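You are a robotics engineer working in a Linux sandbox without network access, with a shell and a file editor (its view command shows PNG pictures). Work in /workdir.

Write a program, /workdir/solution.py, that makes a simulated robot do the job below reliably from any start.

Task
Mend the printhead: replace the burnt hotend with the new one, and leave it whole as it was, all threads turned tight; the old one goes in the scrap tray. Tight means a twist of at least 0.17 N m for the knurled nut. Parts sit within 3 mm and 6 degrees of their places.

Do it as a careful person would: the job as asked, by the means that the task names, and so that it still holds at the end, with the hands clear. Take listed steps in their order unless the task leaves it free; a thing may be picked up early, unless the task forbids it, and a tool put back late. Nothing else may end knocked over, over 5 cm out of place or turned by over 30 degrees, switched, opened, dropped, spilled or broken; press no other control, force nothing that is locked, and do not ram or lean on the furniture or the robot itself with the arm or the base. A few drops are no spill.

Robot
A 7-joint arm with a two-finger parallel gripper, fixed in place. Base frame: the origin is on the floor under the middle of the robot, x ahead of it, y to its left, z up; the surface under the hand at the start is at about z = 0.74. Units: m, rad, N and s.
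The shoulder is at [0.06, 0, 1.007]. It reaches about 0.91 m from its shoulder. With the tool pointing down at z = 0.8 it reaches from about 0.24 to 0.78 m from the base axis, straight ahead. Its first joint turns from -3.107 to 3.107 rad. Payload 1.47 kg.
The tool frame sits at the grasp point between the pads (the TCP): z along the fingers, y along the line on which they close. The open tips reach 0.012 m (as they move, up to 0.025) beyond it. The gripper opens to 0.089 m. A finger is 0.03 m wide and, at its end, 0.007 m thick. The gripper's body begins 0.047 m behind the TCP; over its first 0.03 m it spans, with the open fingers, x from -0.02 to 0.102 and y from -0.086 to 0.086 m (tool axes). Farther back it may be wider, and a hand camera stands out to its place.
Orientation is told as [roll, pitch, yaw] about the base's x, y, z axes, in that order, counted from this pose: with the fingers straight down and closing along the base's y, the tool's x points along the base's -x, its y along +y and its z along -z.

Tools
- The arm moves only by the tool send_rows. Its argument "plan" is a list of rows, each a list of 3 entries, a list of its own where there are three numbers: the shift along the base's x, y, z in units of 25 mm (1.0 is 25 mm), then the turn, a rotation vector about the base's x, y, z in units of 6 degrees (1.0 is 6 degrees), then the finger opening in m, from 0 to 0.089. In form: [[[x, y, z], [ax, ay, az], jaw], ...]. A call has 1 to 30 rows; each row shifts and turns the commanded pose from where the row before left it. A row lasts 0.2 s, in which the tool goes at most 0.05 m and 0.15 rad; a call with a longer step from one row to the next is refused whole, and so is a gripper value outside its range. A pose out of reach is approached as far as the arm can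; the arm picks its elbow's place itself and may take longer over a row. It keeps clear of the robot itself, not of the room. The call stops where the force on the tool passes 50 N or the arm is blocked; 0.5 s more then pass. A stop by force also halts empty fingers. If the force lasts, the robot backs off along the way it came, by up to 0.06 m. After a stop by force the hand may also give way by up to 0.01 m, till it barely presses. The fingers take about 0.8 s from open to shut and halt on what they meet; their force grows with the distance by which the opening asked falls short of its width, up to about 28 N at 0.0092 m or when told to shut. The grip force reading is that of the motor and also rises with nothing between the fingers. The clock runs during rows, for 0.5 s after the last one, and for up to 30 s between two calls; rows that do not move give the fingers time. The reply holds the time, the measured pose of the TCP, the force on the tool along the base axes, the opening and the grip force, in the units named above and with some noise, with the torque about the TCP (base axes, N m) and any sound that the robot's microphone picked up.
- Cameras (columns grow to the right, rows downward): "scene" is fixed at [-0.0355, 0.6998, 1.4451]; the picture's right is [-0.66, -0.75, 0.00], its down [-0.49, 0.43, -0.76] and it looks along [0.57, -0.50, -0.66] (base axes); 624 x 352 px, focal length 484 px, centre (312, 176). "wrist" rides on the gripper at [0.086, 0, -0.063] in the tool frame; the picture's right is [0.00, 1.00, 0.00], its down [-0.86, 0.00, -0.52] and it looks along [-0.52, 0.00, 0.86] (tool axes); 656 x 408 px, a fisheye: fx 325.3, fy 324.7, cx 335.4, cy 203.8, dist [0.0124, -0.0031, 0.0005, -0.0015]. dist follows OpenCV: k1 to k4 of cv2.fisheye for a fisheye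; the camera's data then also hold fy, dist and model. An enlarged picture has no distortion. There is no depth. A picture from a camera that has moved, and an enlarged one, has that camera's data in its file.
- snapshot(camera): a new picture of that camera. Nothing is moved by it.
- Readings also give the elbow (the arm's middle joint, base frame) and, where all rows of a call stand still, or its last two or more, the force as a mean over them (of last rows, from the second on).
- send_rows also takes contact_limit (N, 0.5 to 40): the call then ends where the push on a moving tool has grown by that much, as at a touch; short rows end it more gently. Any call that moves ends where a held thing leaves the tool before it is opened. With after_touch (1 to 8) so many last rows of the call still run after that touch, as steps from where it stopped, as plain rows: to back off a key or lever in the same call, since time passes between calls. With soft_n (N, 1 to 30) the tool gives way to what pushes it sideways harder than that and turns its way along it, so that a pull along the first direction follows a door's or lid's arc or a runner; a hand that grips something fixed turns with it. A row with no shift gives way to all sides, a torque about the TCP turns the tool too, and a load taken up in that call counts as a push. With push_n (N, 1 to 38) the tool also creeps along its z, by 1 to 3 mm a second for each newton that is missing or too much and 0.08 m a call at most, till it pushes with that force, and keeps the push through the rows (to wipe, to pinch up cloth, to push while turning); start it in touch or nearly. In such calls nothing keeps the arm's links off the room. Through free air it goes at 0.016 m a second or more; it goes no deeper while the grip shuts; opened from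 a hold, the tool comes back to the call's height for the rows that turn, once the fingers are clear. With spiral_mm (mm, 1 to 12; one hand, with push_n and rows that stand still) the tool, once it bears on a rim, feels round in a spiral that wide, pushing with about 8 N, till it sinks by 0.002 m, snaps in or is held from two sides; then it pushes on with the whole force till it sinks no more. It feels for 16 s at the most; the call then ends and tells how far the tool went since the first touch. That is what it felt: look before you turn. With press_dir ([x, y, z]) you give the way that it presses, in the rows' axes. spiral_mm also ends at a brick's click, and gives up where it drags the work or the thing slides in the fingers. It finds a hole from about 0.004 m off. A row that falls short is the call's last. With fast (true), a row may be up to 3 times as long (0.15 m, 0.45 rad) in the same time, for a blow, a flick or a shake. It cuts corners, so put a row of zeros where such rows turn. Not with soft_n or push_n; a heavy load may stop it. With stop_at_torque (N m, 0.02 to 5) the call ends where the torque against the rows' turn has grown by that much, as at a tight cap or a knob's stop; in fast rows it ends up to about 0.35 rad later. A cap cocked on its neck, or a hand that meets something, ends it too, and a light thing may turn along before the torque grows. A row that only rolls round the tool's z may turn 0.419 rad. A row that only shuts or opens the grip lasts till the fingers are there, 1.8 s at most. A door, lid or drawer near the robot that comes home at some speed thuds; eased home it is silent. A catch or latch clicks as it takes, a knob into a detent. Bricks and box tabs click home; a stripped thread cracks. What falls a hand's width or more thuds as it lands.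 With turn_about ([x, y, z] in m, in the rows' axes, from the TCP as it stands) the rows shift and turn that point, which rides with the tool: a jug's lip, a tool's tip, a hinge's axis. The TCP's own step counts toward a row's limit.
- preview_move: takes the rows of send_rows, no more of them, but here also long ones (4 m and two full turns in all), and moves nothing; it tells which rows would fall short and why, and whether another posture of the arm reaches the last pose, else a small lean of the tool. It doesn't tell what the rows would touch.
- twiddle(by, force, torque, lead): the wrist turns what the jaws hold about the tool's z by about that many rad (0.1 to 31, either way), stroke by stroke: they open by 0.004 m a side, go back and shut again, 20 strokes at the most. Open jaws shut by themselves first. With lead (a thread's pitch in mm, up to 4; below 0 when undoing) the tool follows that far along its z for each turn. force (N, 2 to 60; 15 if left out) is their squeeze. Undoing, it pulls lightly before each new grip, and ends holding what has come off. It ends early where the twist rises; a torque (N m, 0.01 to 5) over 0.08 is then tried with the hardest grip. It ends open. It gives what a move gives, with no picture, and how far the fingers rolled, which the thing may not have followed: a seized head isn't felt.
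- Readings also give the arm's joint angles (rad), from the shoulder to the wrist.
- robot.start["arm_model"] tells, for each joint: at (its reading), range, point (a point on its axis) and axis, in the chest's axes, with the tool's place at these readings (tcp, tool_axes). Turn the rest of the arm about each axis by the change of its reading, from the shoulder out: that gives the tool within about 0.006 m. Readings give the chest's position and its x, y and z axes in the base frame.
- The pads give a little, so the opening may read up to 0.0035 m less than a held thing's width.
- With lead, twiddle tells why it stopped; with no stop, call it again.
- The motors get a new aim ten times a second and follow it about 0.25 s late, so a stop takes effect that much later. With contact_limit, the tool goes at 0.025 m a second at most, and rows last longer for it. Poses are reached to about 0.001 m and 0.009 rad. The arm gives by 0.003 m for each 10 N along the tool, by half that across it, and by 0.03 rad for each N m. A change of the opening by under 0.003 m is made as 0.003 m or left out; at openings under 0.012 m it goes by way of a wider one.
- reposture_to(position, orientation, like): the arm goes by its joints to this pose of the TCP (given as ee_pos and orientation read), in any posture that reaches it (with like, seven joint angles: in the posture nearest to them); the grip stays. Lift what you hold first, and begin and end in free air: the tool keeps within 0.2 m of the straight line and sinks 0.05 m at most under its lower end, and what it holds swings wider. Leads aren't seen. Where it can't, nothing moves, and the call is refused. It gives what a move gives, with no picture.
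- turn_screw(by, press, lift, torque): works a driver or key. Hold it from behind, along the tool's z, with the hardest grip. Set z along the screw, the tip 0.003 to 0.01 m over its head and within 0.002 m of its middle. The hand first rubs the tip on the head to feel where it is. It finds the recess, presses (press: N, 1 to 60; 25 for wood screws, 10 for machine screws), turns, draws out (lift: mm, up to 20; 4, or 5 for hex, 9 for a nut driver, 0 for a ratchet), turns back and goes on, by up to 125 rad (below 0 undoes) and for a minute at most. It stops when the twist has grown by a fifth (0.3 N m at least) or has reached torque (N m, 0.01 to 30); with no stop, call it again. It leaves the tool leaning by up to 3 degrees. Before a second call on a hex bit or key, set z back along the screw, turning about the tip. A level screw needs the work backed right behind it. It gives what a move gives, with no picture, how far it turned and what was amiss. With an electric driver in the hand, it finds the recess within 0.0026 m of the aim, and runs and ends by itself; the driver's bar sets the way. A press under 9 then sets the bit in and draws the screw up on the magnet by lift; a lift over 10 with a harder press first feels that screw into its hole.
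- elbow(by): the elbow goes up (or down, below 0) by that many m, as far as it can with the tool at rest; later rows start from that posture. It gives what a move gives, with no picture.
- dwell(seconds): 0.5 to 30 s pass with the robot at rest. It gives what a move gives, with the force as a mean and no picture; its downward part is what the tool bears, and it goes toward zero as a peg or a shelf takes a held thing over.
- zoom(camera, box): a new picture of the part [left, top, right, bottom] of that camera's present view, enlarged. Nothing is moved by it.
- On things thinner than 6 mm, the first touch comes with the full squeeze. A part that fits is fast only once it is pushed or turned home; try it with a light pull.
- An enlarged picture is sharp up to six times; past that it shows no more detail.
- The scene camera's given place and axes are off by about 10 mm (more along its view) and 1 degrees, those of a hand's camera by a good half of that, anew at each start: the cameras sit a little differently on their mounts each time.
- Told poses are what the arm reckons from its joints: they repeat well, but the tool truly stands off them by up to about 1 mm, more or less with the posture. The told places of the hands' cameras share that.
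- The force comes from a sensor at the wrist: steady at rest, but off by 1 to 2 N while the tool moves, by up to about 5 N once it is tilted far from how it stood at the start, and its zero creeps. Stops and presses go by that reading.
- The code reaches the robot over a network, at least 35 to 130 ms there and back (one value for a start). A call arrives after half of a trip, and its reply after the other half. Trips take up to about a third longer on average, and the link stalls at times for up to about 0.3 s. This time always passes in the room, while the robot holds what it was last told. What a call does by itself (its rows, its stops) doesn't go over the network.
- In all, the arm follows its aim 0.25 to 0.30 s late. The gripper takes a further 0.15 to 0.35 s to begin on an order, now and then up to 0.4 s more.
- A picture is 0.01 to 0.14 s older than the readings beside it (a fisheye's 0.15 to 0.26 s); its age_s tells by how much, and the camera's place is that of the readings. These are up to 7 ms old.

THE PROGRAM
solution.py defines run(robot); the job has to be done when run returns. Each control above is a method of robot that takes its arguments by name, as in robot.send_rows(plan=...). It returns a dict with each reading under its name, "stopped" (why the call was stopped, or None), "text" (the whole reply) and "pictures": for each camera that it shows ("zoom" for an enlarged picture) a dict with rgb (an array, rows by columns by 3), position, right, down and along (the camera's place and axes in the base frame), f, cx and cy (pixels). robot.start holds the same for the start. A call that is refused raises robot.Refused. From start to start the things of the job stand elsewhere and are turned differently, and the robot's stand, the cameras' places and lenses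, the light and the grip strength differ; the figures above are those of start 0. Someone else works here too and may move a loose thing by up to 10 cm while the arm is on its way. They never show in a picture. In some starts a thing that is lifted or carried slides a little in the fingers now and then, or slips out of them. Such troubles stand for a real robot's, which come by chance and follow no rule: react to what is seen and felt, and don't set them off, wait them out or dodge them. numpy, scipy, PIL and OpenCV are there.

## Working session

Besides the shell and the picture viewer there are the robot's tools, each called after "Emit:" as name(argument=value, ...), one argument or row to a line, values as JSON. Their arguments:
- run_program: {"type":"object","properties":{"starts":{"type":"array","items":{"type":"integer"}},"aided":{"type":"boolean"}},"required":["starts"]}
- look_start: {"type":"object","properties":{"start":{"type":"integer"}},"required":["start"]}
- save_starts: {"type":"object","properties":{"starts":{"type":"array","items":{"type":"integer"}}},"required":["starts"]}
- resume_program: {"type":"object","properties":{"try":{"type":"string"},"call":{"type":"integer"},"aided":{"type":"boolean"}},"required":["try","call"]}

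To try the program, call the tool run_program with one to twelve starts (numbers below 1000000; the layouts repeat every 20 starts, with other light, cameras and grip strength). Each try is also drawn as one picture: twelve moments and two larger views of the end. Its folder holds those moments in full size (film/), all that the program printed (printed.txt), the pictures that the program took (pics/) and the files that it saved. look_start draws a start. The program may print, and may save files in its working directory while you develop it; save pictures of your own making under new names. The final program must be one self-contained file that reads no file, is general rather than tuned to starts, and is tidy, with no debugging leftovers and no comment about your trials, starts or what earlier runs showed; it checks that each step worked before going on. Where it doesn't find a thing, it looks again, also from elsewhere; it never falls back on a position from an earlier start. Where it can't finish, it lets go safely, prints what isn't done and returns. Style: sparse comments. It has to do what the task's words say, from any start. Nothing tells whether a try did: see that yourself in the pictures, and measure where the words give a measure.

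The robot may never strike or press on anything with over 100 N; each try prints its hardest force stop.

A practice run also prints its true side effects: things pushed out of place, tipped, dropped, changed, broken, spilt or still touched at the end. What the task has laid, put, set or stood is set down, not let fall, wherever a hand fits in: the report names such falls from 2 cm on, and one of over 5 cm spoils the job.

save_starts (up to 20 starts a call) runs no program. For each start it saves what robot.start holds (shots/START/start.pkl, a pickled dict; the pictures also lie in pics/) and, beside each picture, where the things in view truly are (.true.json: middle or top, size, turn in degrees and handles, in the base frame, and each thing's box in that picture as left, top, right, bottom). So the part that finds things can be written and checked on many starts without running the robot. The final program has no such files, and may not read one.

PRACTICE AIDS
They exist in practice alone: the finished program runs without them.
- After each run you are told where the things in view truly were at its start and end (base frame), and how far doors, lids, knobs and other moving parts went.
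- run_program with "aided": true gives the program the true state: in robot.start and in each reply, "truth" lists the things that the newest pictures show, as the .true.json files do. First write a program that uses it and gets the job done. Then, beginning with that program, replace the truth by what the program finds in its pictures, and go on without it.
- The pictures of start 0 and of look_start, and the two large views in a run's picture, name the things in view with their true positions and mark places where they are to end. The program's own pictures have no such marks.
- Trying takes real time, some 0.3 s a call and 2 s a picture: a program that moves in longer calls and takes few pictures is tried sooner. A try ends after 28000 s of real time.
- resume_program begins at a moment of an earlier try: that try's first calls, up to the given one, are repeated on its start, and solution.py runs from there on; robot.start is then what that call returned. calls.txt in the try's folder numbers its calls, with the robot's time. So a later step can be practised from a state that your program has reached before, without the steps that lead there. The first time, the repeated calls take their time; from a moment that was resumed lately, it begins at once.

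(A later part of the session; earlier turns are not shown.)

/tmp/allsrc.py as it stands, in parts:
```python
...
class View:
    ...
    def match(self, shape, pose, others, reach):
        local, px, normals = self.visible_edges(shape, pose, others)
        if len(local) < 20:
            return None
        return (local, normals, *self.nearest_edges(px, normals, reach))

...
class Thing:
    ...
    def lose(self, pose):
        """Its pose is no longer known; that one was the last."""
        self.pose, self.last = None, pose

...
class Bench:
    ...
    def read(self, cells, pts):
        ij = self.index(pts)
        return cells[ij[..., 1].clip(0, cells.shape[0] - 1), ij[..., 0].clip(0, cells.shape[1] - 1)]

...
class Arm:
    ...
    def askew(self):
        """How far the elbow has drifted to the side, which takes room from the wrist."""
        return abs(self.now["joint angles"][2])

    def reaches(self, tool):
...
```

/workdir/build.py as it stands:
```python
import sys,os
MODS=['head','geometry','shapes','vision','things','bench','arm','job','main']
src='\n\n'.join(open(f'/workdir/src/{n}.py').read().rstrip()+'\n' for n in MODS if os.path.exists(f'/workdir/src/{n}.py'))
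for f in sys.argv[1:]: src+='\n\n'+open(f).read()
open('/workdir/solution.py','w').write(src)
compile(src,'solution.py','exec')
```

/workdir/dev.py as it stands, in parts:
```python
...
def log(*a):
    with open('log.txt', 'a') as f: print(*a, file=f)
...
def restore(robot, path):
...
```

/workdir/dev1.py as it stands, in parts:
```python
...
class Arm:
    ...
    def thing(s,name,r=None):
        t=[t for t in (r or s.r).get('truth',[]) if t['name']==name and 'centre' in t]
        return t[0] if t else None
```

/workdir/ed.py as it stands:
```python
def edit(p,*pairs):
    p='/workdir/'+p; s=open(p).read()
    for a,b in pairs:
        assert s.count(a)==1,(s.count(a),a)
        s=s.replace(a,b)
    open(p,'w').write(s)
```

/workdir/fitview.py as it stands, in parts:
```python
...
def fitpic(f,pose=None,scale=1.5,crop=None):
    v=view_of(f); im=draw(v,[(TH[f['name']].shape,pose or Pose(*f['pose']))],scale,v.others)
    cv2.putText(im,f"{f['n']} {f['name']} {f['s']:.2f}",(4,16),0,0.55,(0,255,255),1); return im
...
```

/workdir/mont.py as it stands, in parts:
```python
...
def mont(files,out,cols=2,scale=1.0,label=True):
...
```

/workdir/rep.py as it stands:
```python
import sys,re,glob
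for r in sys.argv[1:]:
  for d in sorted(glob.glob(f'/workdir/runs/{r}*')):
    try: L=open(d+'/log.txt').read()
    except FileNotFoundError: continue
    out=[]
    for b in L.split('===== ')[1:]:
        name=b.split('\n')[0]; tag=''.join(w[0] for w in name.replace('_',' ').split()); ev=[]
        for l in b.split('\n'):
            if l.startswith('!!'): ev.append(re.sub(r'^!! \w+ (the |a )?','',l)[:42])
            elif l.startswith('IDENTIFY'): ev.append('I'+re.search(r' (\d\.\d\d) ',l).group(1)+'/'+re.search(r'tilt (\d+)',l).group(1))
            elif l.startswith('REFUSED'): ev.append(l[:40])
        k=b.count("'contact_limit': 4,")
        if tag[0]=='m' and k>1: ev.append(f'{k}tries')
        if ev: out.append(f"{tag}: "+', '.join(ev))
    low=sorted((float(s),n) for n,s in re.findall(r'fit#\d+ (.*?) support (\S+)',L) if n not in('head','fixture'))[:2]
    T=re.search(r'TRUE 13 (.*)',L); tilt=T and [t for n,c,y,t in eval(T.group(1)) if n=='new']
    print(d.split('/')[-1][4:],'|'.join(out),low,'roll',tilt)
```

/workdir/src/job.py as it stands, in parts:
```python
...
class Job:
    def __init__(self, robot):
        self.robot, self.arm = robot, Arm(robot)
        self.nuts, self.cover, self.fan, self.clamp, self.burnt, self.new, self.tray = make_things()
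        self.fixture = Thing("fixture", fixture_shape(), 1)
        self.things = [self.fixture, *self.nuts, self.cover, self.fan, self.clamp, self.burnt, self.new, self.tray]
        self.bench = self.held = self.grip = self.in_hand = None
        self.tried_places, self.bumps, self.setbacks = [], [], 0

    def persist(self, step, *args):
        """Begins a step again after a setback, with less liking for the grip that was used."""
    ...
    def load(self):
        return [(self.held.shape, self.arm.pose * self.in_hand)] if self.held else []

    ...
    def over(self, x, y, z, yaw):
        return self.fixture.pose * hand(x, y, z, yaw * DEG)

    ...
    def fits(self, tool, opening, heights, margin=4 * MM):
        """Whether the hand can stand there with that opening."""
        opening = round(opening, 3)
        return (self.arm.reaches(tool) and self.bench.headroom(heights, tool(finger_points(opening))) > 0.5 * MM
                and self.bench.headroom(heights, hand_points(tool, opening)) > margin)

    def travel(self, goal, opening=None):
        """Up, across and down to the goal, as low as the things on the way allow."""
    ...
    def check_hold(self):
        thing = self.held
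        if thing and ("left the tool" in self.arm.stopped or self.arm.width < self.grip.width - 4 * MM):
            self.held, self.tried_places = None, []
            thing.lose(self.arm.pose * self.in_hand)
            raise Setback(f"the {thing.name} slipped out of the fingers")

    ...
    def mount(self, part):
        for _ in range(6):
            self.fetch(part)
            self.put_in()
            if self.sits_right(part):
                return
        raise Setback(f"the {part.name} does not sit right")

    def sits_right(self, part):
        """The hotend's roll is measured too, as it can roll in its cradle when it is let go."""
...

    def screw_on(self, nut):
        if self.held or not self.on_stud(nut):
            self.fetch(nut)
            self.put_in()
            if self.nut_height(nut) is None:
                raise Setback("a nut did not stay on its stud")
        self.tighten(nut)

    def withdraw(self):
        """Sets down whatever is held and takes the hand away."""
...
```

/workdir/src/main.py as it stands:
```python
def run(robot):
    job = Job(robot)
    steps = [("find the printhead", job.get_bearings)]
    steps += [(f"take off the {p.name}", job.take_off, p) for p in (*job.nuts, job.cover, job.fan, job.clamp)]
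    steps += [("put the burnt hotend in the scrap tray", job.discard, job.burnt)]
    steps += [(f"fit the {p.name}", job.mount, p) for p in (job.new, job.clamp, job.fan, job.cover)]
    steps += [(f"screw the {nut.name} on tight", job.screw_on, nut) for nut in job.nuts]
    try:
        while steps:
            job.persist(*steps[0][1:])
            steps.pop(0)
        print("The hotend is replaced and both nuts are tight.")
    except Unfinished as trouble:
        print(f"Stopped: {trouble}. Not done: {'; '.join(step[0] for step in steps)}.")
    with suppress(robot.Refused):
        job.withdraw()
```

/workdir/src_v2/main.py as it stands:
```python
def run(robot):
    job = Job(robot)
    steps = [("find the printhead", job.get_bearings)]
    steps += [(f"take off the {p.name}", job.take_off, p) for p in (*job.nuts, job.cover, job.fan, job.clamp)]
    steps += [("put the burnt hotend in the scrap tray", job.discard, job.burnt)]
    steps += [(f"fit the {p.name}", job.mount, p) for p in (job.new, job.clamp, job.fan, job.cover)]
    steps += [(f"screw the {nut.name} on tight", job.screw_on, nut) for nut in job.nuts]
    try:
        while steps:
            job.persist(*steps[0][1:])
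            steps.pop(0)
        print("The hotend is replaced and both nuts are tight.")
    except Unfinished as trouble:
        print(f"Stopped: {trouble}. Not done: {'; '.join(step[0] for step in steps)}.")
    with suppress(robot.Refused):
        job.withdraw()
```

```bash
cd /workdir && cat > t38.py <<'EOF'
import re,glob,pickle,sys,numpy as np,os
def rows(d):
    L=open(d+'/log.txt').read()
    if '===== mount new hotend' not in L: return
    fx=pickle.load(open(d+'/state_1.pkl','rb'))['poses'][0]; R=fx[1]
    F=[]
    with open(d+'/fits.pkl','rb') as f:
        while True:
            try: F.append(pickle.load(f))
            except EOFError: break
    b=L.split('===== mount new hotend')[1].split('===== mount clamp')[0]
    lines=[l for l in b.split('\n') if re.match(r'  \d+ ',l)]
    def parse(l):
        v=re.findall(r'\[([-\d.e,]+)\]',l.split('} t')[1]); return int(l.split()[0]),[np.array(eval('['+x+']')) for x in v[:3]]
    P=[parse(l) for l in lines]
    for i,l in enumerate(lines):
        if "'contact_limit': 4," in l and i+2<len(lines) and "'d': [0.0, 0.0, 0.0]" in lines[i+1] and '35.0]' in lines[i+2]:
            n,(p,o,f)=P[i]; f0=P[i-1][1][2]; p0=P[i-1][1][0]; p1,o1,f1=P[i+1][1]
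            fit=next((x for x in F if x['name']=='new hotend' and not x['held'] and x['n']>=n),None)
            if not fit: continue
            r=R.T@fit['pose'][1]; roll=np.degrees(np.arctan2(r[0,2],r[2,2])); 
            yield d[5:],n,roll,R.T@(f-f0),R.T@(p-fx[0])*1e3,R.T@(p-p0)*1e3,R.T@(p1-p)*1e3,R.T@(fit['pose'][0]-fx[0])*1e3
if __name__=='__main__':
  A=[]
  for d in sorted(f for p in sys.argv[1:] for f in glob.glob(p)):
    if os.path.exists(d+'/log.txt') and os.path.exists(d+'/state_1.pkl'):
        for r in rows(d):
            A.append(r); print(r[0],r[1],f'{r[2]:5.1f}','F',r[3].round(1),'tcp',r[4].round(1),'dx',r[5][0].round(1),'rel',r[6].round(1),'seen x',r[7][0].round(1))
  X=np.array([[r[2],r[3][0],r[3][2],r[4][0],r[6][0],r[7][0]] for r in A]); print(np.corrcoef(X.T)[0].round(2))
EOF
python3 t38.py 'runs/063_*' 'runs/064_*' 'runs/060*' 'runs/045_*'
```

```text
045_start51 375   3.0 F [ 0.6 -0.7  1.7] tcp [ -0.1 -31.9  50.1] dx 0.6 rel [-0.1 -0.2 -0.1] seen x 0.6
045_start53 357   3.4 F [-0.1 -0.2  1. ] tcp [ -0.2 -33.4  49. ] dx -0.1 rel [ 0.   0.  -0.1] seen x 0.5
045_start54 349  -4.2 F [-0.   0.1  0.6] tcp [  0.2 -33.   50.5] dx 0.2 rel [ 0.   0.  -0.1] seen x -0.5
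045_start54 374  -6.0 F [-0.1 -0.1  0.4] tcp [ -0.2 -30.5  50.1] dx 0.9 rel [0. 0. 0.] seen x -0.8
045_start54 399   6.5 F [ 0.4 -0.2  1. ] tcp [ -0.3 -31.8  49.9] dx -0.1 rel [0. 0. 0.] seen x 0.5
045_start54 419  -5.2 F [0.1 0.1 0.8] tcp [  0.2 -31.6  50.1] dx 0.0 rel [0. 0. 0.] seen x -0.5
045_start54 442  -7.1 F [ 0.3 -0.6  1.4] tcp [ -0.4 -32.5  50.4] dx -0.1 rel [ 0.8 -0.5 -0.2] seen x -0.6
045_start54 464   4.7 F [-0.1  0.1  0.2] tcp [  0.4 -32.2  49.7] dx 0.6 rel [-0.1 -0.   0. ] seen x 0.5
045_start54 488   2.4 F [ 0.  -0.1  1.2] tcp [ -0.4 -35.8  49.9] dx -0.2 rel [ 0.6 -0.7  0.1] seen x 0.6
045_start59 386   3.2 F [-0.2 -0.2  1.2] tcp [ -0.  -31.8  50.2] dx -0.1 rel [ 0.   0.  -0.1] seen x 0.6
045_start63 376  -0.9 F [ 0.2 -0.1  1.1] tcp [ -0.4 -32.5  49.2] dx 0.4 rel [ 0.   0.  -0.1] seen x -0.5
045_start65 351   4.3 F [ 0.1 -0.   0.2] tcp [ -0.5 -31.7  49.9] dx -0.6 rel [ 0.   0.  -0.1] seen x 0.3
045_start65 371   2.6 F [-0.  -0.6  0.9] tcp [  0.2 -32.7  49.9] dx -0.0 rel [0.1 0.1 0. ] seen x 0.4
045_start66 357  -2.4 F [ 0.1 -0.3  0.4] tcp [  0.  -32.3  51.5] dx -0.6 rel [0.  0.1 0.1] seen x -0.6
045_start69 347   3.2 F [-0.4 -0.1  0.4] tcp [ -0.2 -31.7  49.8] dx 0.4 rel [0. 0. 0.] seen x 0.3
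045_start71 373   1.5 F [0.  0.  1.3] tcp [  0.5 -32.1  49.8] dx 0.4 rel [0.1 0.1 0. ] seen x 0.2
045_start77 338   4.6 F [-0.1 -0.2  0.7] tcp [  0.  -32.5  50.2] dx -0.2 rel [ 0.1 -0.   0. ] seen x 0.6
045_start77 363   6.5 F [0.  0.1 0.6] tcp [  0.1 -32.6  50.1] dx 0.3 rel [-0.  -0.1  0. ] seen x 0.7
045_start77 378  -3.5 F [-0.2 -0.2  1. ] tcp [  0.4 -31.5  50. ] dx 0.1 rel [ 0.   0.  -0.1] seen x -0.1
060_start1014 358   4.2 F [-0.1 -0.5  1.4] tcp [ -0.4 -33.4  49.8] dx -0.6 rel [ 0.   0.  -0.1] seen x 0.6
060_start1014 383   6.3 F [ 0.1 -0.3  1.1] tcp [  0.2 -30.6  49.7] dx 1.2 rel [0. 0. 0.] seen x 0.7
060_start1014 403   1.1 F [ 0.2 -0.1  1.3] tcp [ -0.1 -32.7  49.1] dx -0.2 rel [0.1 0.  0. ] seen x 0.8
063_start1030 340   3.1 F [-0.4 -0.   0.6] tcp [ -0.5 -32.8  50. ] dx -0.3 rel [0. 0. 0.] seen x 0.1
063_start1031 385  -3.2 F [ 0.1 -0.4  1.2] tcp [  0.2 -32.   50.1] dx -0.5 rel [ 0.1 -0.1 -0.2] seen x -0.4
064_start1032 336   2.8 F [ 0.3 -0.3  0.9] tcp [  0.3 -32.7  49.5] dx 0.4 rel [-0.1  0.1  0. ] seen x 0.6
064_start1033 351  -1.9 F [-0.1 -0.5  0.4] tcp [ -0.  -31.6  49.7] dx 0.5 rel [0. 0. 0.] seen x -0.3
064_start1034 358   0.4 F [-0.1  0.3  0.8] tcp [  0.8 -32.7  50. ] dx 0.4 rel [0. 0. 0.] seen x 0.7
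064_start1035 372  -2.7 F [ 0.6 -0.8  1.1] tcp [  0.3 -34.7  49.5] dx -0.1 rel [0. 0. 0.] seen x -0.4
064_start1036 344   3.4 F [-0.6 -0.3  1.6] tcp [ -0.4 -32.8  49.7] dx 0.2 rel [0. 0. 0.] seen x 0.1
064_start1037 350   3.7 F [ 0.3 -0.4  0.9] tcp [ -0.4 -31.6  49.9] dx -0.3 rel [ 0.3 -1.2 -0.2] seen x 0.6
064_start1037 375  -4.5 F [-0.3 -0.1 -0.1] tcp [  0.1 -32.3  46.8] dx -0.5 rel [0. 0. 0.] seen x -0.4
064_start1037 401  -4.0 F [ 0.  -0.3  1. ] tcp [  0.1 -32.6  49.3] dx 0.3 rel [-0.1  0.3  0. ] seen x -0.3
064_start1037 421  -1.5 F [-0.1 -0.9  1.1] tcp [  0.  -32.   49.2] dx -0.1 rel [ 0.  -0.1 -0.3] seen x -0.3
064_start1038 357   2.0 F [-0.1 -0.4  1.1] tcp [ -0.1 -32.5  49.7] dx 0.3 rel [ 0.   0.  -0.1] seen x 0.3
064_start1039 394   1.5 F [-0.2  0.1  1. ] tcp [  0.2 -31.1  50.3] dx -0.1 rel [-0.1 -1.2 -0.2] seen x 0.5
064_start1040 349   3.8 F [ 0.5 -0.2  1.2] tcp [  0.  -32.8  49.5] dx 0.0 rel [0. 0. 0.] seen x 0.2
064_start1040 369   6.6 F [-0.  -0.3  1. ] tcp [ -0.7 -32.7  50.1] dx -0.6 rel [ 0.   0.  -0.1] seen x 0.3
064_start1040 391   5.5 F [-0.  -0.3  0.7] tcp [ -0.5 -32.2  50.7] dx -0.1 rel [0. 0. 0.] seen x 0.3
064_start1040 411   4.0 F [ 0.2 -0.3  0.8] tcp [  0.  -33.2  49.6] dx 0.1 rel [0.  0.1 0. ] seen x 0.2
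064_start1040 434   6.6 F [ 0.5 -0.2  1. ] tcp [ -0.5 -32.9  49.4] dx 0.2 rel [0. 0. 0.] seen x 0.2
064_start1040 459  -6.6 F [ 0.4 -0.5  0.7] tcp [  0.  -31.6  50.4] dx 0.1 rel [0. 0. 0.] seen x -0.9
064_start1040 480  -3.6 F [ 0.2 -0.2  1.5] tcp [ -0.5 -35.7  49.6] dx 0.0 rel [0. 0. 0.] seen x -0.4
064_start1040 501  -4.4 F [ 0.6 -0.2  1.1] tcp [ -0.2 -35.9  49.3] dx -0.3 rel [0. 0. 0.] seen x -0.5
064_start1040 522  -4.2 F [0.  0.2 0.5] tcp [ -0.7 -35.9  49.7] dx 0.3 rel [-0.  -0.1  0. ] seen x -0.8
064_start1040 542  -7.0 F [-0.2 -0.1  0.8] tcp [ -0.2 -35.9  50. ] dx 0.2 rel [0. 0. 0.] seen x -0.4
064_start1040 562  -7.0 F [ 0.2 -0.3  1.3] tcp [ -0.1 -36.1  49.7] dx 0.4 rel [-0.1  0.   0. ] seen x -0.4
064_start1040 587  -7.1 F [0.4 0.1 1.3] tcp [ -0.1 -35.9  49.3] dx 0.6 rel [-0.1  0.   0. ] seen x -0.8
064_start1040 612  -3.7 F [-0.3  0.2  0.4] tcp [ -0.4 -39.8  48.2] dx -0.5 rel [0. 0. 0.] seen x -0.6
064_start1040 631  -7.1 F [0.1 0.1 1. ] tcp [  0.  -38.9  47.8] dx -0.1 rel [0. 0. 0.] seen x -0.6
064_start1040 651  -0.4 F [ 0.1 -0.1  1.4] tcp [ -0.7 -39.7  49.1] dx -0.3 rel [0. 0. 0.] seen x -0.8
064_start1041 351   1.6 F [-0.2 -0.4  0.6] tcp [  0.3 -32.5  49.7] dx 0.4 rel [-0.1  0.1  0. ] seen x 0.4
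[ 1.   -0.08  0.02 -0.1  -0.06  0.85]
```

```bash
cd /workdir && cat > t39.py <<'EOF'
from t38 import *
for d in sorted(glob.glob('runs/0[3-6]*')):
    if not os.path.exists(d+'/log.txt') or not os.path.exists(d+'/state_8.pkl'): continue
    L=open(d+'/log.txt').read()
    T={k:[t for n,c,y,t in eval(m.group(1)) if n=='new'] for k in (8,9,13) for m in [re.search(rf'TRUE {k} (.*)',L)] if m}
    if not T.get(8): continue
    b=L.split('===== mount new hotend')[1].split('===== mount clamp')[0]
    m=re.findall(r'fit#\d+ new hotend support \S+ .* fx .* tilt (\S+)',b)
    print(d[5:],m[-1],T.get(8),T.get(9),T.get(13),end=' | ')
EOF
python3 t39.py
```

```text
040_start50 2.8 [3] [3] [3] | 040_start53 3.3 [5] [5] [5] | 040_start54 2.8 [4] [4] [4] | 040_start55 3.3 [4] [4] [4] | 040_start56 1.9 [2] [2] [2] | 040_start58 0.3 [0] [0] [0] | 040_start59 2.9 [5] [5] [5] | 040_start60 3.1 [3] [3] [3] | 040_start62 2.7 [2] [2] [2] | 045_start51 3.0 [5] [5] [5] | 045_start53 3.4 [4] [4] [4] | 045_start54 2.4 [3] [3] [3] | 045_start59 3.2 [95] [95] [95] | 045_start63 1.0 [1] [1] [1] | 045_start65 2.6 [3] [3] [3] | 045_start66 2.4 [3] [3] [3] | 045_start69 3.2 [4] [4] [4] | 045_start71 1.5 [1] [1] [1] | 045_start77 3.5 [4] [4] [4] | 047_start112 3.5 [3] [3] [3] | 047_start113 3.0 [3] [3] [3] | 047_start114 0.6 [1] [1] [1] | 047_start115 1.5 [2] [2] [2] | 047_start116 2.9 [2] [2] None | 048_start110 0.3 [0] [0] [0] | 048_start116 3.2 [88] [88] [88] | 048_start117 2.8 [2] [2] [2] | 048_start118 3.1 [4] [4] [4] | 048_start119 2.5 [2] [2] [2] | 048_start121 2.1 [2] [2] [2] | 050_start122 1.0 [179] [179] [175] | 050_start125 2.5 [3] [3] [3] | 050_start129 2.1 [2] [2] [2] | 051_start122 0.6 [89] [89] [89] | 051_start123 2.2 [2] [2] None | 051_start124 2.7 [3] [3] [3] | 051_start130 2.4 [2] [2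] [2] | 051_start131 1.0 [1] [1] [1] | 051_start133 0.8 [1] [1] [1] | 054_start134 1.1 [1] [1] [1] | 054_start135 0.3 [0] [0] [0] | 054_start137 1.6 [1] [1] [4] | 054_start138 2.8 [3] [3] None | 054_start139 0.6 [1] [19] [19] | 054_start140 2.7 [87] None None | 054_start141 1.6 [1] [1] [7] | 054_start142 3.3 [86] [86] [86] | 056_start143 1.4 [1] [1] [1] | 056_start144 3.2 [177] [177] [177] | 056_start145 2.7 [3] [3] [3] | 056_start146 3.2 [87] [87] [87] | 056_start147 0.3 [0] [0] [6] | 056_start148 0.4 [0] [0] [0] | 056_start150 1.3 [1] [1] [1] | 060_start1014 1.1 [1] [1] [1] | 
```

```bash
cd /workdir; grep -n "saved 7" runs/064_start1040/log.txt
```

```text
369:== saved 7 call 330
```

```bash
cd /workdir && cat e11.py | head -50; python3 rep.py 054 056 | grep -E "139|141|147" | sed 's/ slipped out of the fingers/ SLIP/g; s/I0.00\/0, /0 /g' | cut -c1-600
cat > t40.py <<'EOF'
from fitview import *
ims=[]
for run in ('054_start139','064_start1040','064_start1033','056_start147'):
    st=pickle.load(open(f'runs/{run}/state_9.pkl','rb')); F=[f for f in fits(run) if f['n']<=st['n'] and f['name']=='clamp']
    ims.append(fitpic(F[-1],scale=1.0))
mont(ims,'/tmp/fit.png',2)
EOF
python3 t40.py
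```

```text
# release variants for the hotend; seed.txt = "RUN variants count"
ARGS=open('/workdir/seed.txt').read().split()
MODE=['A']; _let_go=Job.let_go
def let_go(job,pose):
    a=job.arm; m=MODE[0]
    def note():
        a.snapshot(); MODE.append(str([t['tilt'] for t in job.robot.last_truth if t['name']=='new hotend'][0]))
    note()
    if m in 'HI':
        a.jaw=a.width+dict(H=.6,I=1.2)[m]*MM; a.follow([a.aim],hold=2); note()
        a.lift(16*MM,2*MM); note()
    _let_go(job,pose)
Job.let_go=let_go
_td=Job.touch_down
def touch_down(job,goal,beyond,force=2.5):
    a=job.arm; m=MODE[0]
    if m not in 'JKL': return _td(job,goal,beyond,force)
    if m=='L':
        a.lift(goal.p[2]+1.5*MM-a.pose.p[2],MM,contact_limit=4); a.lift(-3*MM,.25*MM,contact_limit=1.5)
    else: a.lift(goal.p[2]+dict(J=0,K=.7)[m]*MM-a.pose.p[2],MM,contact_limit=4)
    job.check_hold(); gap=a.pose.p[2]-goal.p[2]; MODE.append(f'{gap*1e3:.1f}'); return gap
Job.touch_down=touch_down
def run(robot):
    job=restore(robot,f'/workdir/runs/{ARGS[0]}/state_8.pkl'); a=job.arm; part=job.new
    a.now=robot.start; a.aim=a.pose; a.jaw=min(.089,a.width); out={m:[] for m in ARGS[1]}
    for k in range(int(ARGS[2])):
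      for m in ARGS[1]:
        MODE[:]=[m]
        try:
            job.fetch(part); job.put_in()
        except Setback as e: out[m].append('x'); continue
        view,others=job.look(part.pose(part.shape.middle),0.07),job.bodies(part)
        pose,_=best_shift(view,part.shape,[part.pose],grid(1.5*MM,0.5*MM),others)
        pose=refine([view],part.shape,pose,CRADLED,others,pose.R); view.support(part.shape,pose,others)
        t=[t['tilt'] for t in job.robot.last_truth if t['name']=='new hotend']
        log('RESULT',m,t); out[m].append(f"{t[0]}/{rotvec(part.pose.R.T@pose.R)[1]/DEG:.1f}"+'('+','.join(MODE[1:])+')')
    for m in out: print(m,*out[m])
start139 tofc: fan cover SLIP, I0.93/0, fan cover SLIP, I0.95/0|toc: clamp SLIP, I0.94/7|mnh: 0 I0.89/0, new hotend SLIP, I0.91/14|mc: clamp SLIP, I0.97/179, 3tries|mfc: fan cover SLIP, I0.96/0, 2tries|sorn: right nut SLIP, I0.78/0|soln: left nut SLIP, I0.80/0 [(0.43, 'new hotend'), (0.7, 'fan')] roll [19]
start141 tof: fan SLIP, I0.96/0|mnh: 2tries|mc: 3tries|mfc: fan cover SLIP, I0.56/87, I0.57/105, I0.58/107, I0.90/90, 2tries [(0.8, 'right nut'), (0.8, 'right nut (held)')] roll [7]
start147 dbh: burnt hotend SLIP, I0.84/10|mnh: 3tries|mc: 3tries|mf: fan SLIP, I0.89/11|mfc: 2tries [(0.8, 'left nut'), (0.81, 'burnt hotend')] roll [6]
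```

View /tmp/fit.png

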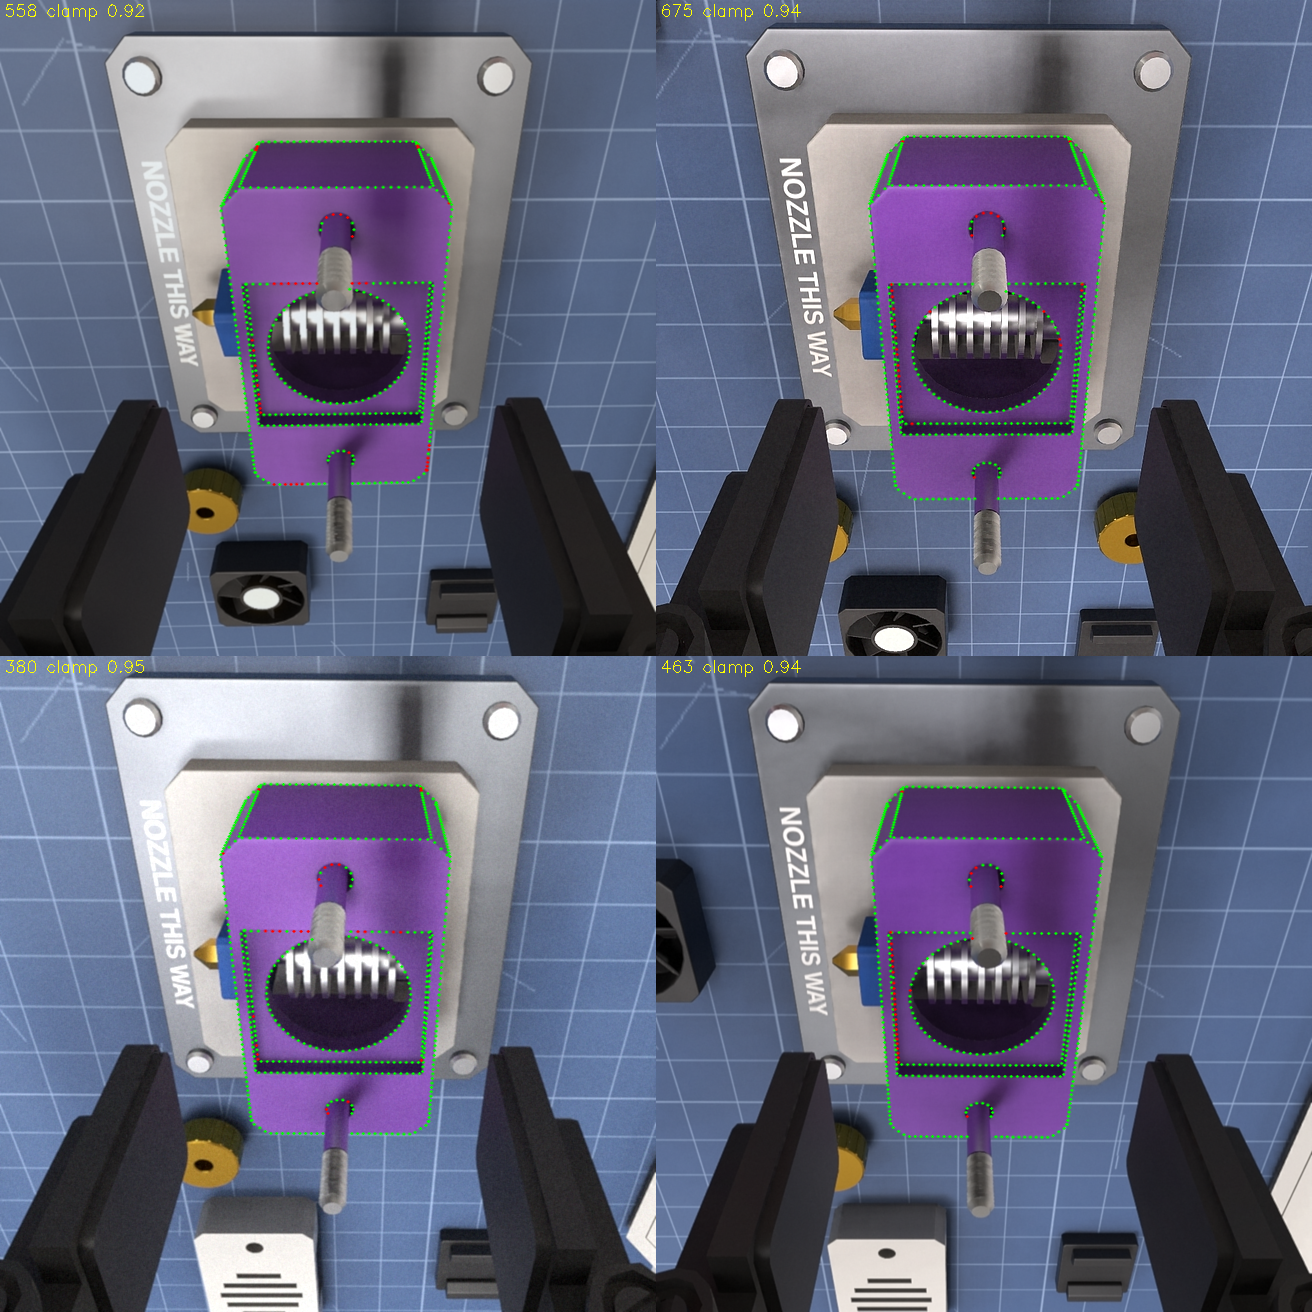

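```bash
cd /workdir && python3 - <<'EOF'
from ed import edit
edit('src/job.py',
('''        self.tried_places, self.bumps, self.setbacks = [], [], 0
''','''        self.tried_places, self.bumps, self.setbacks, self.jolted = [], [], 0, False
'''),
('''            self.held, self.tried_places = None, []
            thing.lose(self.arm.pose * self.in_hand)
''','''            self.held, self.tried_places, self.jolted = None, [], True
            thing.lose(self.arm.pose * self.in_hand)
'''),
('''            if self.sits_right(part):
                return
''','''            if self.sits_right(part):
                self.jolted &= part is not self.new
                return
'''),
('''    def screw_on(self, nut):
''','''    def hotend_disturbed(self):
        """Whether a part that has fallen since the hotend was fitted has knocked it askew."""
        if self.jolted:
            self.travel(self.over(0.036, -0.12, 0.09, 0), 0.089)
        return self.jolted and not self.sits_right(self.new)

    def screw_on(self, nut):
'''))
open('src/main.py','w').write('''def run(robot):
    job = Job(robot)
    opening = [(f"take off the {p.name}", job.take_off, p) for p in (job.cover, job.fan, job.clamp)]
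    closing = [(f"fit the {p.name}", job.mount, p) for p in (job.new, job.clamp, job.fan, job.cover)]
    closing += [("check the hotend", job.hotend_disturbed)]
    steps = [("find the printhead", job.get_bearings)]
    steps += [(f"take off the {nut.name}", job.take_off, nut) for nut in job.nuts]
    steps += [*opening, ("put the burnt hotend in the scrap tray", job.discard, job.burnt), *closing]
    steps += [(f"screw the {nut.name} on tight", job.screw_on, nut) for nut in job.nuts]
    try:
        while steps:
            reopen = job.persist(*steps[0][1:])
            steps[:1] = opening + closing if reopen else []
        print("The hotend is replaced and both nuts are tight.")
    except Unfinished as trouble:
        print(f"Stopped: {trouble}. Not done: {'; '.join(step[0] for step in steps)}.")
    with suppress(robot.Refused):
        job.withdraw()
''')
EOF
cat > e13.py <<'EOF'
# hotend check from the nozzle side; seed.txt = "RUN STATE"
ARGS=open('/workdir/seed.txt').read().split()
def run(robot):
    job=restore(robot,f'/workdir/runs/{ARGS[0]}/state_{ARGS[1]}.pkl'); a=job.arm
    a.now=robot.start; a.aim=a.pose; a.jaw=min(.089,a.width); job.jolted=True; out=[]
    for pose in ((0.036,-0.12,0.09,0),(0.036,-0.09,0.07,0),(0.05,-0.11,0.07,0),(-0.036,-0.12,0.09,-180),(0.05,-0.05,0.09,40),(-0.05,-0.05,0.09,140)):
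        tool=job.over(*pose)
        if not a.reaches(tool): out.append('-'); continue
        job.travel(tool,0.089); ok=job.sits_right(job.new)
        l=[l for l in open('log.txt') if 'fit#' in l][-1].split(); out.append(f'{int(ok)}:{l[4]}/{l[-1]}')
    print(*out,[t['tilt'] for t in job.robot.last_truth or [] if t['name']=='new hotend'])
EOF
grep -h "saved 11" runs/054_start139/log.txt runs/054_start141/log.txt runs/056_start147/log.txt runs/045_start51/log.txt runs/047_start114/log.txt runs/064_start1040/log.txt; echo "054_start139 11" > seed.txt; python3 build.py dev.py e13.py; tail -2 runs/054_start139/calls.txt; grep -c . runs/054_start139/calls.txt; grep -E "^  [0-9]+ " runs/054_start139/log.txt | tail -1 | cut -c1-60
```

```text
== saved 11 call 621
== saved 11 call 566
== saved 11 call 559
== saved 11 call 454
== saved 11 call 494
== saved 11 call 723
937 1571.2 s zoom
938 1573.9 s send_rows
938
  938  {'n': 9, 'd': [0.0, 0.0, 125.3]} t1573.9 [0.6648,0.05
```

Emit:
resume_program(
  try="054_start139",
  call=621,
  aided=true,
)

```text
start 139: the program ran to its end; ended at 1142 s after 17 calls; force stops 0; side effects: none; picture: runs/065_start139/film.png
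truly, at the start (base frame, m): new hotend middle [0.723, -0.216, 0.751], turned 95.0 degrees; purple clamp middle [0.665, 0.02, 0.774], turned -90.0 degrees; black fan middle [0.665, 0.02, 0.793], turned -90.0 degrees; grey fan cover middle [0.665, 0.02, 0.798], turned -90.0 degrees; knurled nut middle [0.665, 0.053, 0.813], turned -90.0 degrees; knurled nut middle [0.665, -0.013, 0.813], turned -90.0 degrees; burnt hotend middle [0.658, 0.02, 0.769], turned -90.0 degrees; scrap tray top [0.702, 0.256, 0.744], turned -74.0 degrees
truly, at the end (base frame, m): new hotend middle [0.657, 0.019, 0.769], turned -90.0 degrees; purple clamp middle [0.664, 0.019, 0.774], turned -90.0 degrees; black fan middle [0.664, 0.02, 0.793], turned -90.0 degrees; grey fan cover middle [0.665, 0.02, 0.798], turned -90.0 degrees; knurled nut middle [0.613, -0.08, 0.747], turned -106.0 degrees; knurled nut middle [0.661, 0.12, 0.747], turned -99.0 degrees; burnt hotend middle [0.705, 0.257, 0.755], turned 1.0 degrees; scrap tray top [0.702, 0.256, 0.744], turned -74.0 degrees; scrap tray middle [0.702, 0.256, 0.753], turned -74.0 degrees; leaflet middle [0.882, 0.016, 0.873], turned -89.0 degrees
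0:0.61/9.0 0:0.75/8.8 0:0.60/5.2 1:0.55/0.8 1:0.55/1.3 0:0.47/1.7 [19]
```

```bash
cd /workdir && echo "054_start141 11" > seed.txt
```

```text
(no output)
```

Emit:
resume_program(
  try="054_start141",
  call=566,
  aided=true,
)

```text
start 141: the program ran to its end; ended at 941 s after 19 calls; force stops 0; side effects: none; picture: runs/066_start141/film.png
truly, at the start (base frame, m): new hotend middle [0.426, 0.347, 0.751], turned -118.0 degrees; purple clamp middle [0.315, 0.484, 0.774], turned -45.0 degrees; black fan middle [0.315, 0.484, 0.793], turned -45.0 degrees; grey fan cover middle [0.315, 0.484, 0.798], turned -45.0 degrees; knurled nut middle [0.291, 0.508, 0.813], turned -45.0 degrees; knurled nut middle [0.338, 0.461, 0.813], turned -45.0 degrees; burnt hotend middle [0.309, 0.479, 0.769], turned -45.0 degrees; scrap tray top [0.201, 0.624, 0.744], turned -18.0 degrees; leaflet middle [0.471, 0.66, 0.873], turned -46.0 degrees; scrap tray middle [0.201, 0.624, 0.753], turned -18.0 degrees
truly, at the end (base frame, m): new hotend middle [0.31, 0.479, 0.769], turned -43.0 degrees; purple clamp middle [0.315, 0.485, 0.774], turned -45.0 degrees; black fan middle [0.315, 0.485, 0.793], turned -45.0 degrees; grey fan cover middle [0.315, 0.484, 0.798], turned -45.0 degrees; knurled nut middle [0.433, 0.461, 0.747], turned -72.0 degrees; knurled nut middle [0.342, 0.371, 0.747], turned -66.0 degrees; burnt hotend middle [0.202, 0.628, 0.755], turned 57.0 degrees; scrap tray top [0.201, 0.624, 0.744], turned -18.0 degrees; scrap tray middle [0.201, 0.624, 0.753], turned -18.0 degrees; leaflet middle [0.471, 0.66, 0.873], turned -46.0 degrees
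0:0.83/5.4 0:0.90/5.2 0:0.89/6.0 0:0.92/7.8 0:0.85/6.7 0:0.90/6.8 [7]
```

```bash
cd /workdir && echo "047_start114 11" > seed.txt
```

```text
(no output)
```

Emit:
resume_program(
  try="047_start114",
  call=494,
  aided=true,
)

```text
start 114: the program ran to its end; ended at 778 s after 12 calls; force stops 0; side effects: none; picture: runs/067_start114/film.png
truly, at the start (base frame, m): new hotend middle [0.374, 0.16, 0.751], turned -177.0 degrees; purple clamp middle [0.465, 0.27, 0.774], turned -90.0 degrees; grey fan cover middle [0.465, 0.27, 0.798], turned -90.0 degrees; knurled nut middle [0.465, 0.303, 0.813], turned -90.0 degrees; knurled nut middle [0.465, 0.237, 0.813], turned -90.0 degrees; burnt hotend middle [0.458, 0.27, 0.769], turned -90.0 degrees; scrap tray top [0.409, 0.51, 0.744], turned -98.0 degrees; leaflet middle [0.672, 0.211, 0.873], turned -89.0 degrees
truly, at the end (base frame, m): new hotend middle [0.458, 0.27, 0.769], turned -90.0 degrees; purple clamp middle [0.465, 0.269, 0.774], turned -90.0 degrees; black fan middle [0.466, 0.269, 0.793], turned 0.0 degrees; grey fan cover middle [0.465, 0.269, 0.798], turned -90.0 degrees; knurled nut middle [0.349, 0.354, 0.747], turned -135.0 degrees; knurled nut middle [0.461, 0.37, 0.747], turned -131.0 degrees; burnt hotend middle [0.42, 0.474, 0.755], turned -98.0 degrees; scrap tray top [0.411, 0.509, 0.744], turned -96.0 degrees; leaflet middle [0.672, 0.211, 0.873], turned -89.0 degrees; scrap tray middle [0.411, 0.509, 0.753], turned -96.0 degrees
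1:0.85/1.6 1:0.91/2.2 1:0.87/1.6 1:0.93/0.2 1:0.96/0.5 - [1]
```

```bash
cd /workdir && python3 - <<'EOF'
from ed import edit
edit('src/job.py',('self.over(0.036, -0.12, 0.09, 0), 0.089','self.over(0.036, -0.1, 0.08, 0), 0.089'))
EOF
cat > e14.py <<'EOF'
# whole main() from a saved state; seed.txt = "RUN STATE SKIP"
ARGS=open('/workdir/seed.txt').read().split()
_run,_Job,_persist=run,Job,Job.persist; SKIP=[int(ARGS[1])]
def persist(job,step,*args):
    if SKIP[0]: SKIP[0]-=1; return None
    log('=====',step.__name__,*[a.name for a in args]); r=_persist(job,step,*args)
    print(step.__name__[:6],r or '',[t['tilt'] for t in job.robot.last_truth or [] if t['name']=='new hotend'],end='; '); return r
_Job.persist=persist
def run(robot):
    global Job
    job=restore(robot,f'/workdir/runs/{ARGS[0]}/state_{ARGS[1]}.pkl'); a=job.arm
    a.now=robot.start; a.aim=a.pose; a.jaw=min(.089,a.width); job.jolted=True
    Job=lambda robot: job
    _run(job.robot)
EOF
echo "054_start141 11" > seed.txt; python3 build.py dev.py e14.py
```

```text
(no output)
```

Emit:
resume_program(
  try="054_start141",
  call=566,
  aided=true,
)

```text
start 141: the program ran to its end; ended at 1544 s after 470 calls; force stops 0; side effects: none; picture: runs/068_start141/film.png
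truly, at the start (base frame, m): new hotend middle [0.426, 0.347, 0.751], turned -118.0 degrees; purple clamp middle [0.315, 0.484, 0.774], turned -45.0 degrees; black fan middle [0.315, 0.484, 0.793], turned -45.0 degrees; grey fan cover middle [0.315, 0.484, 0.798], turned -45.0 degrees; knurled nut middle [0.291, 0.508, 0.813], turned -45.0 degrees; knurled nut middle [0.338, 0.461, 0.813], turned -45.0 degrees; burnt hotend middle [0.309, 0.479, 0.769], turned -45.0 degrees; scrap tray top [0.201, 0.624, 0.744], turned -18.0 degrees; leaflet middle [0.471, 0.66, 0.873], turned -46.0 degrees; scrap tray middle [0.201, 0.624, 0.753], turned -18.0 degrees
truly, at the end (base frame, m): new hotend middle [0.31, 0.479, 0.769], turned -45.0 degrees; purple clamp middle [0.315, 0.485, 0.774], turned -45.0 degrees; black fan middle [0.314, 0.486, 0.793], turned -135.0 degrees; grey fan cover middle [0.314, 0.485, 0.798], turned -45.0 degrees; knurled nut middle [0.291, 0.508, 0.813], turned -95.0 degrees; knurled nut middle [0.338, 0.461, 0.813], turned -88.0 degrees; burnt hotend middle [0.202, 0.628, 0.755], turned 57.0 degrees; scrap tray top [0.201, 0.624, 0.744], turned -18.0 degrees; scrap tray middle [0.201, 0.624, 0.753], turned -18.0 degrees; leaflet middle [0.471, 0.66, 0.873], turned -46.0 degrees
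hotend True [7]; take_o  [7]; take_o  [7]; take_o  [7]; mount  [2]; mount  [2]; mount  [2]; mount  [2]; hotend  [2]; screw_  [2]; screw_  [2]; The hotend is replaced and both nuts are tight.
```

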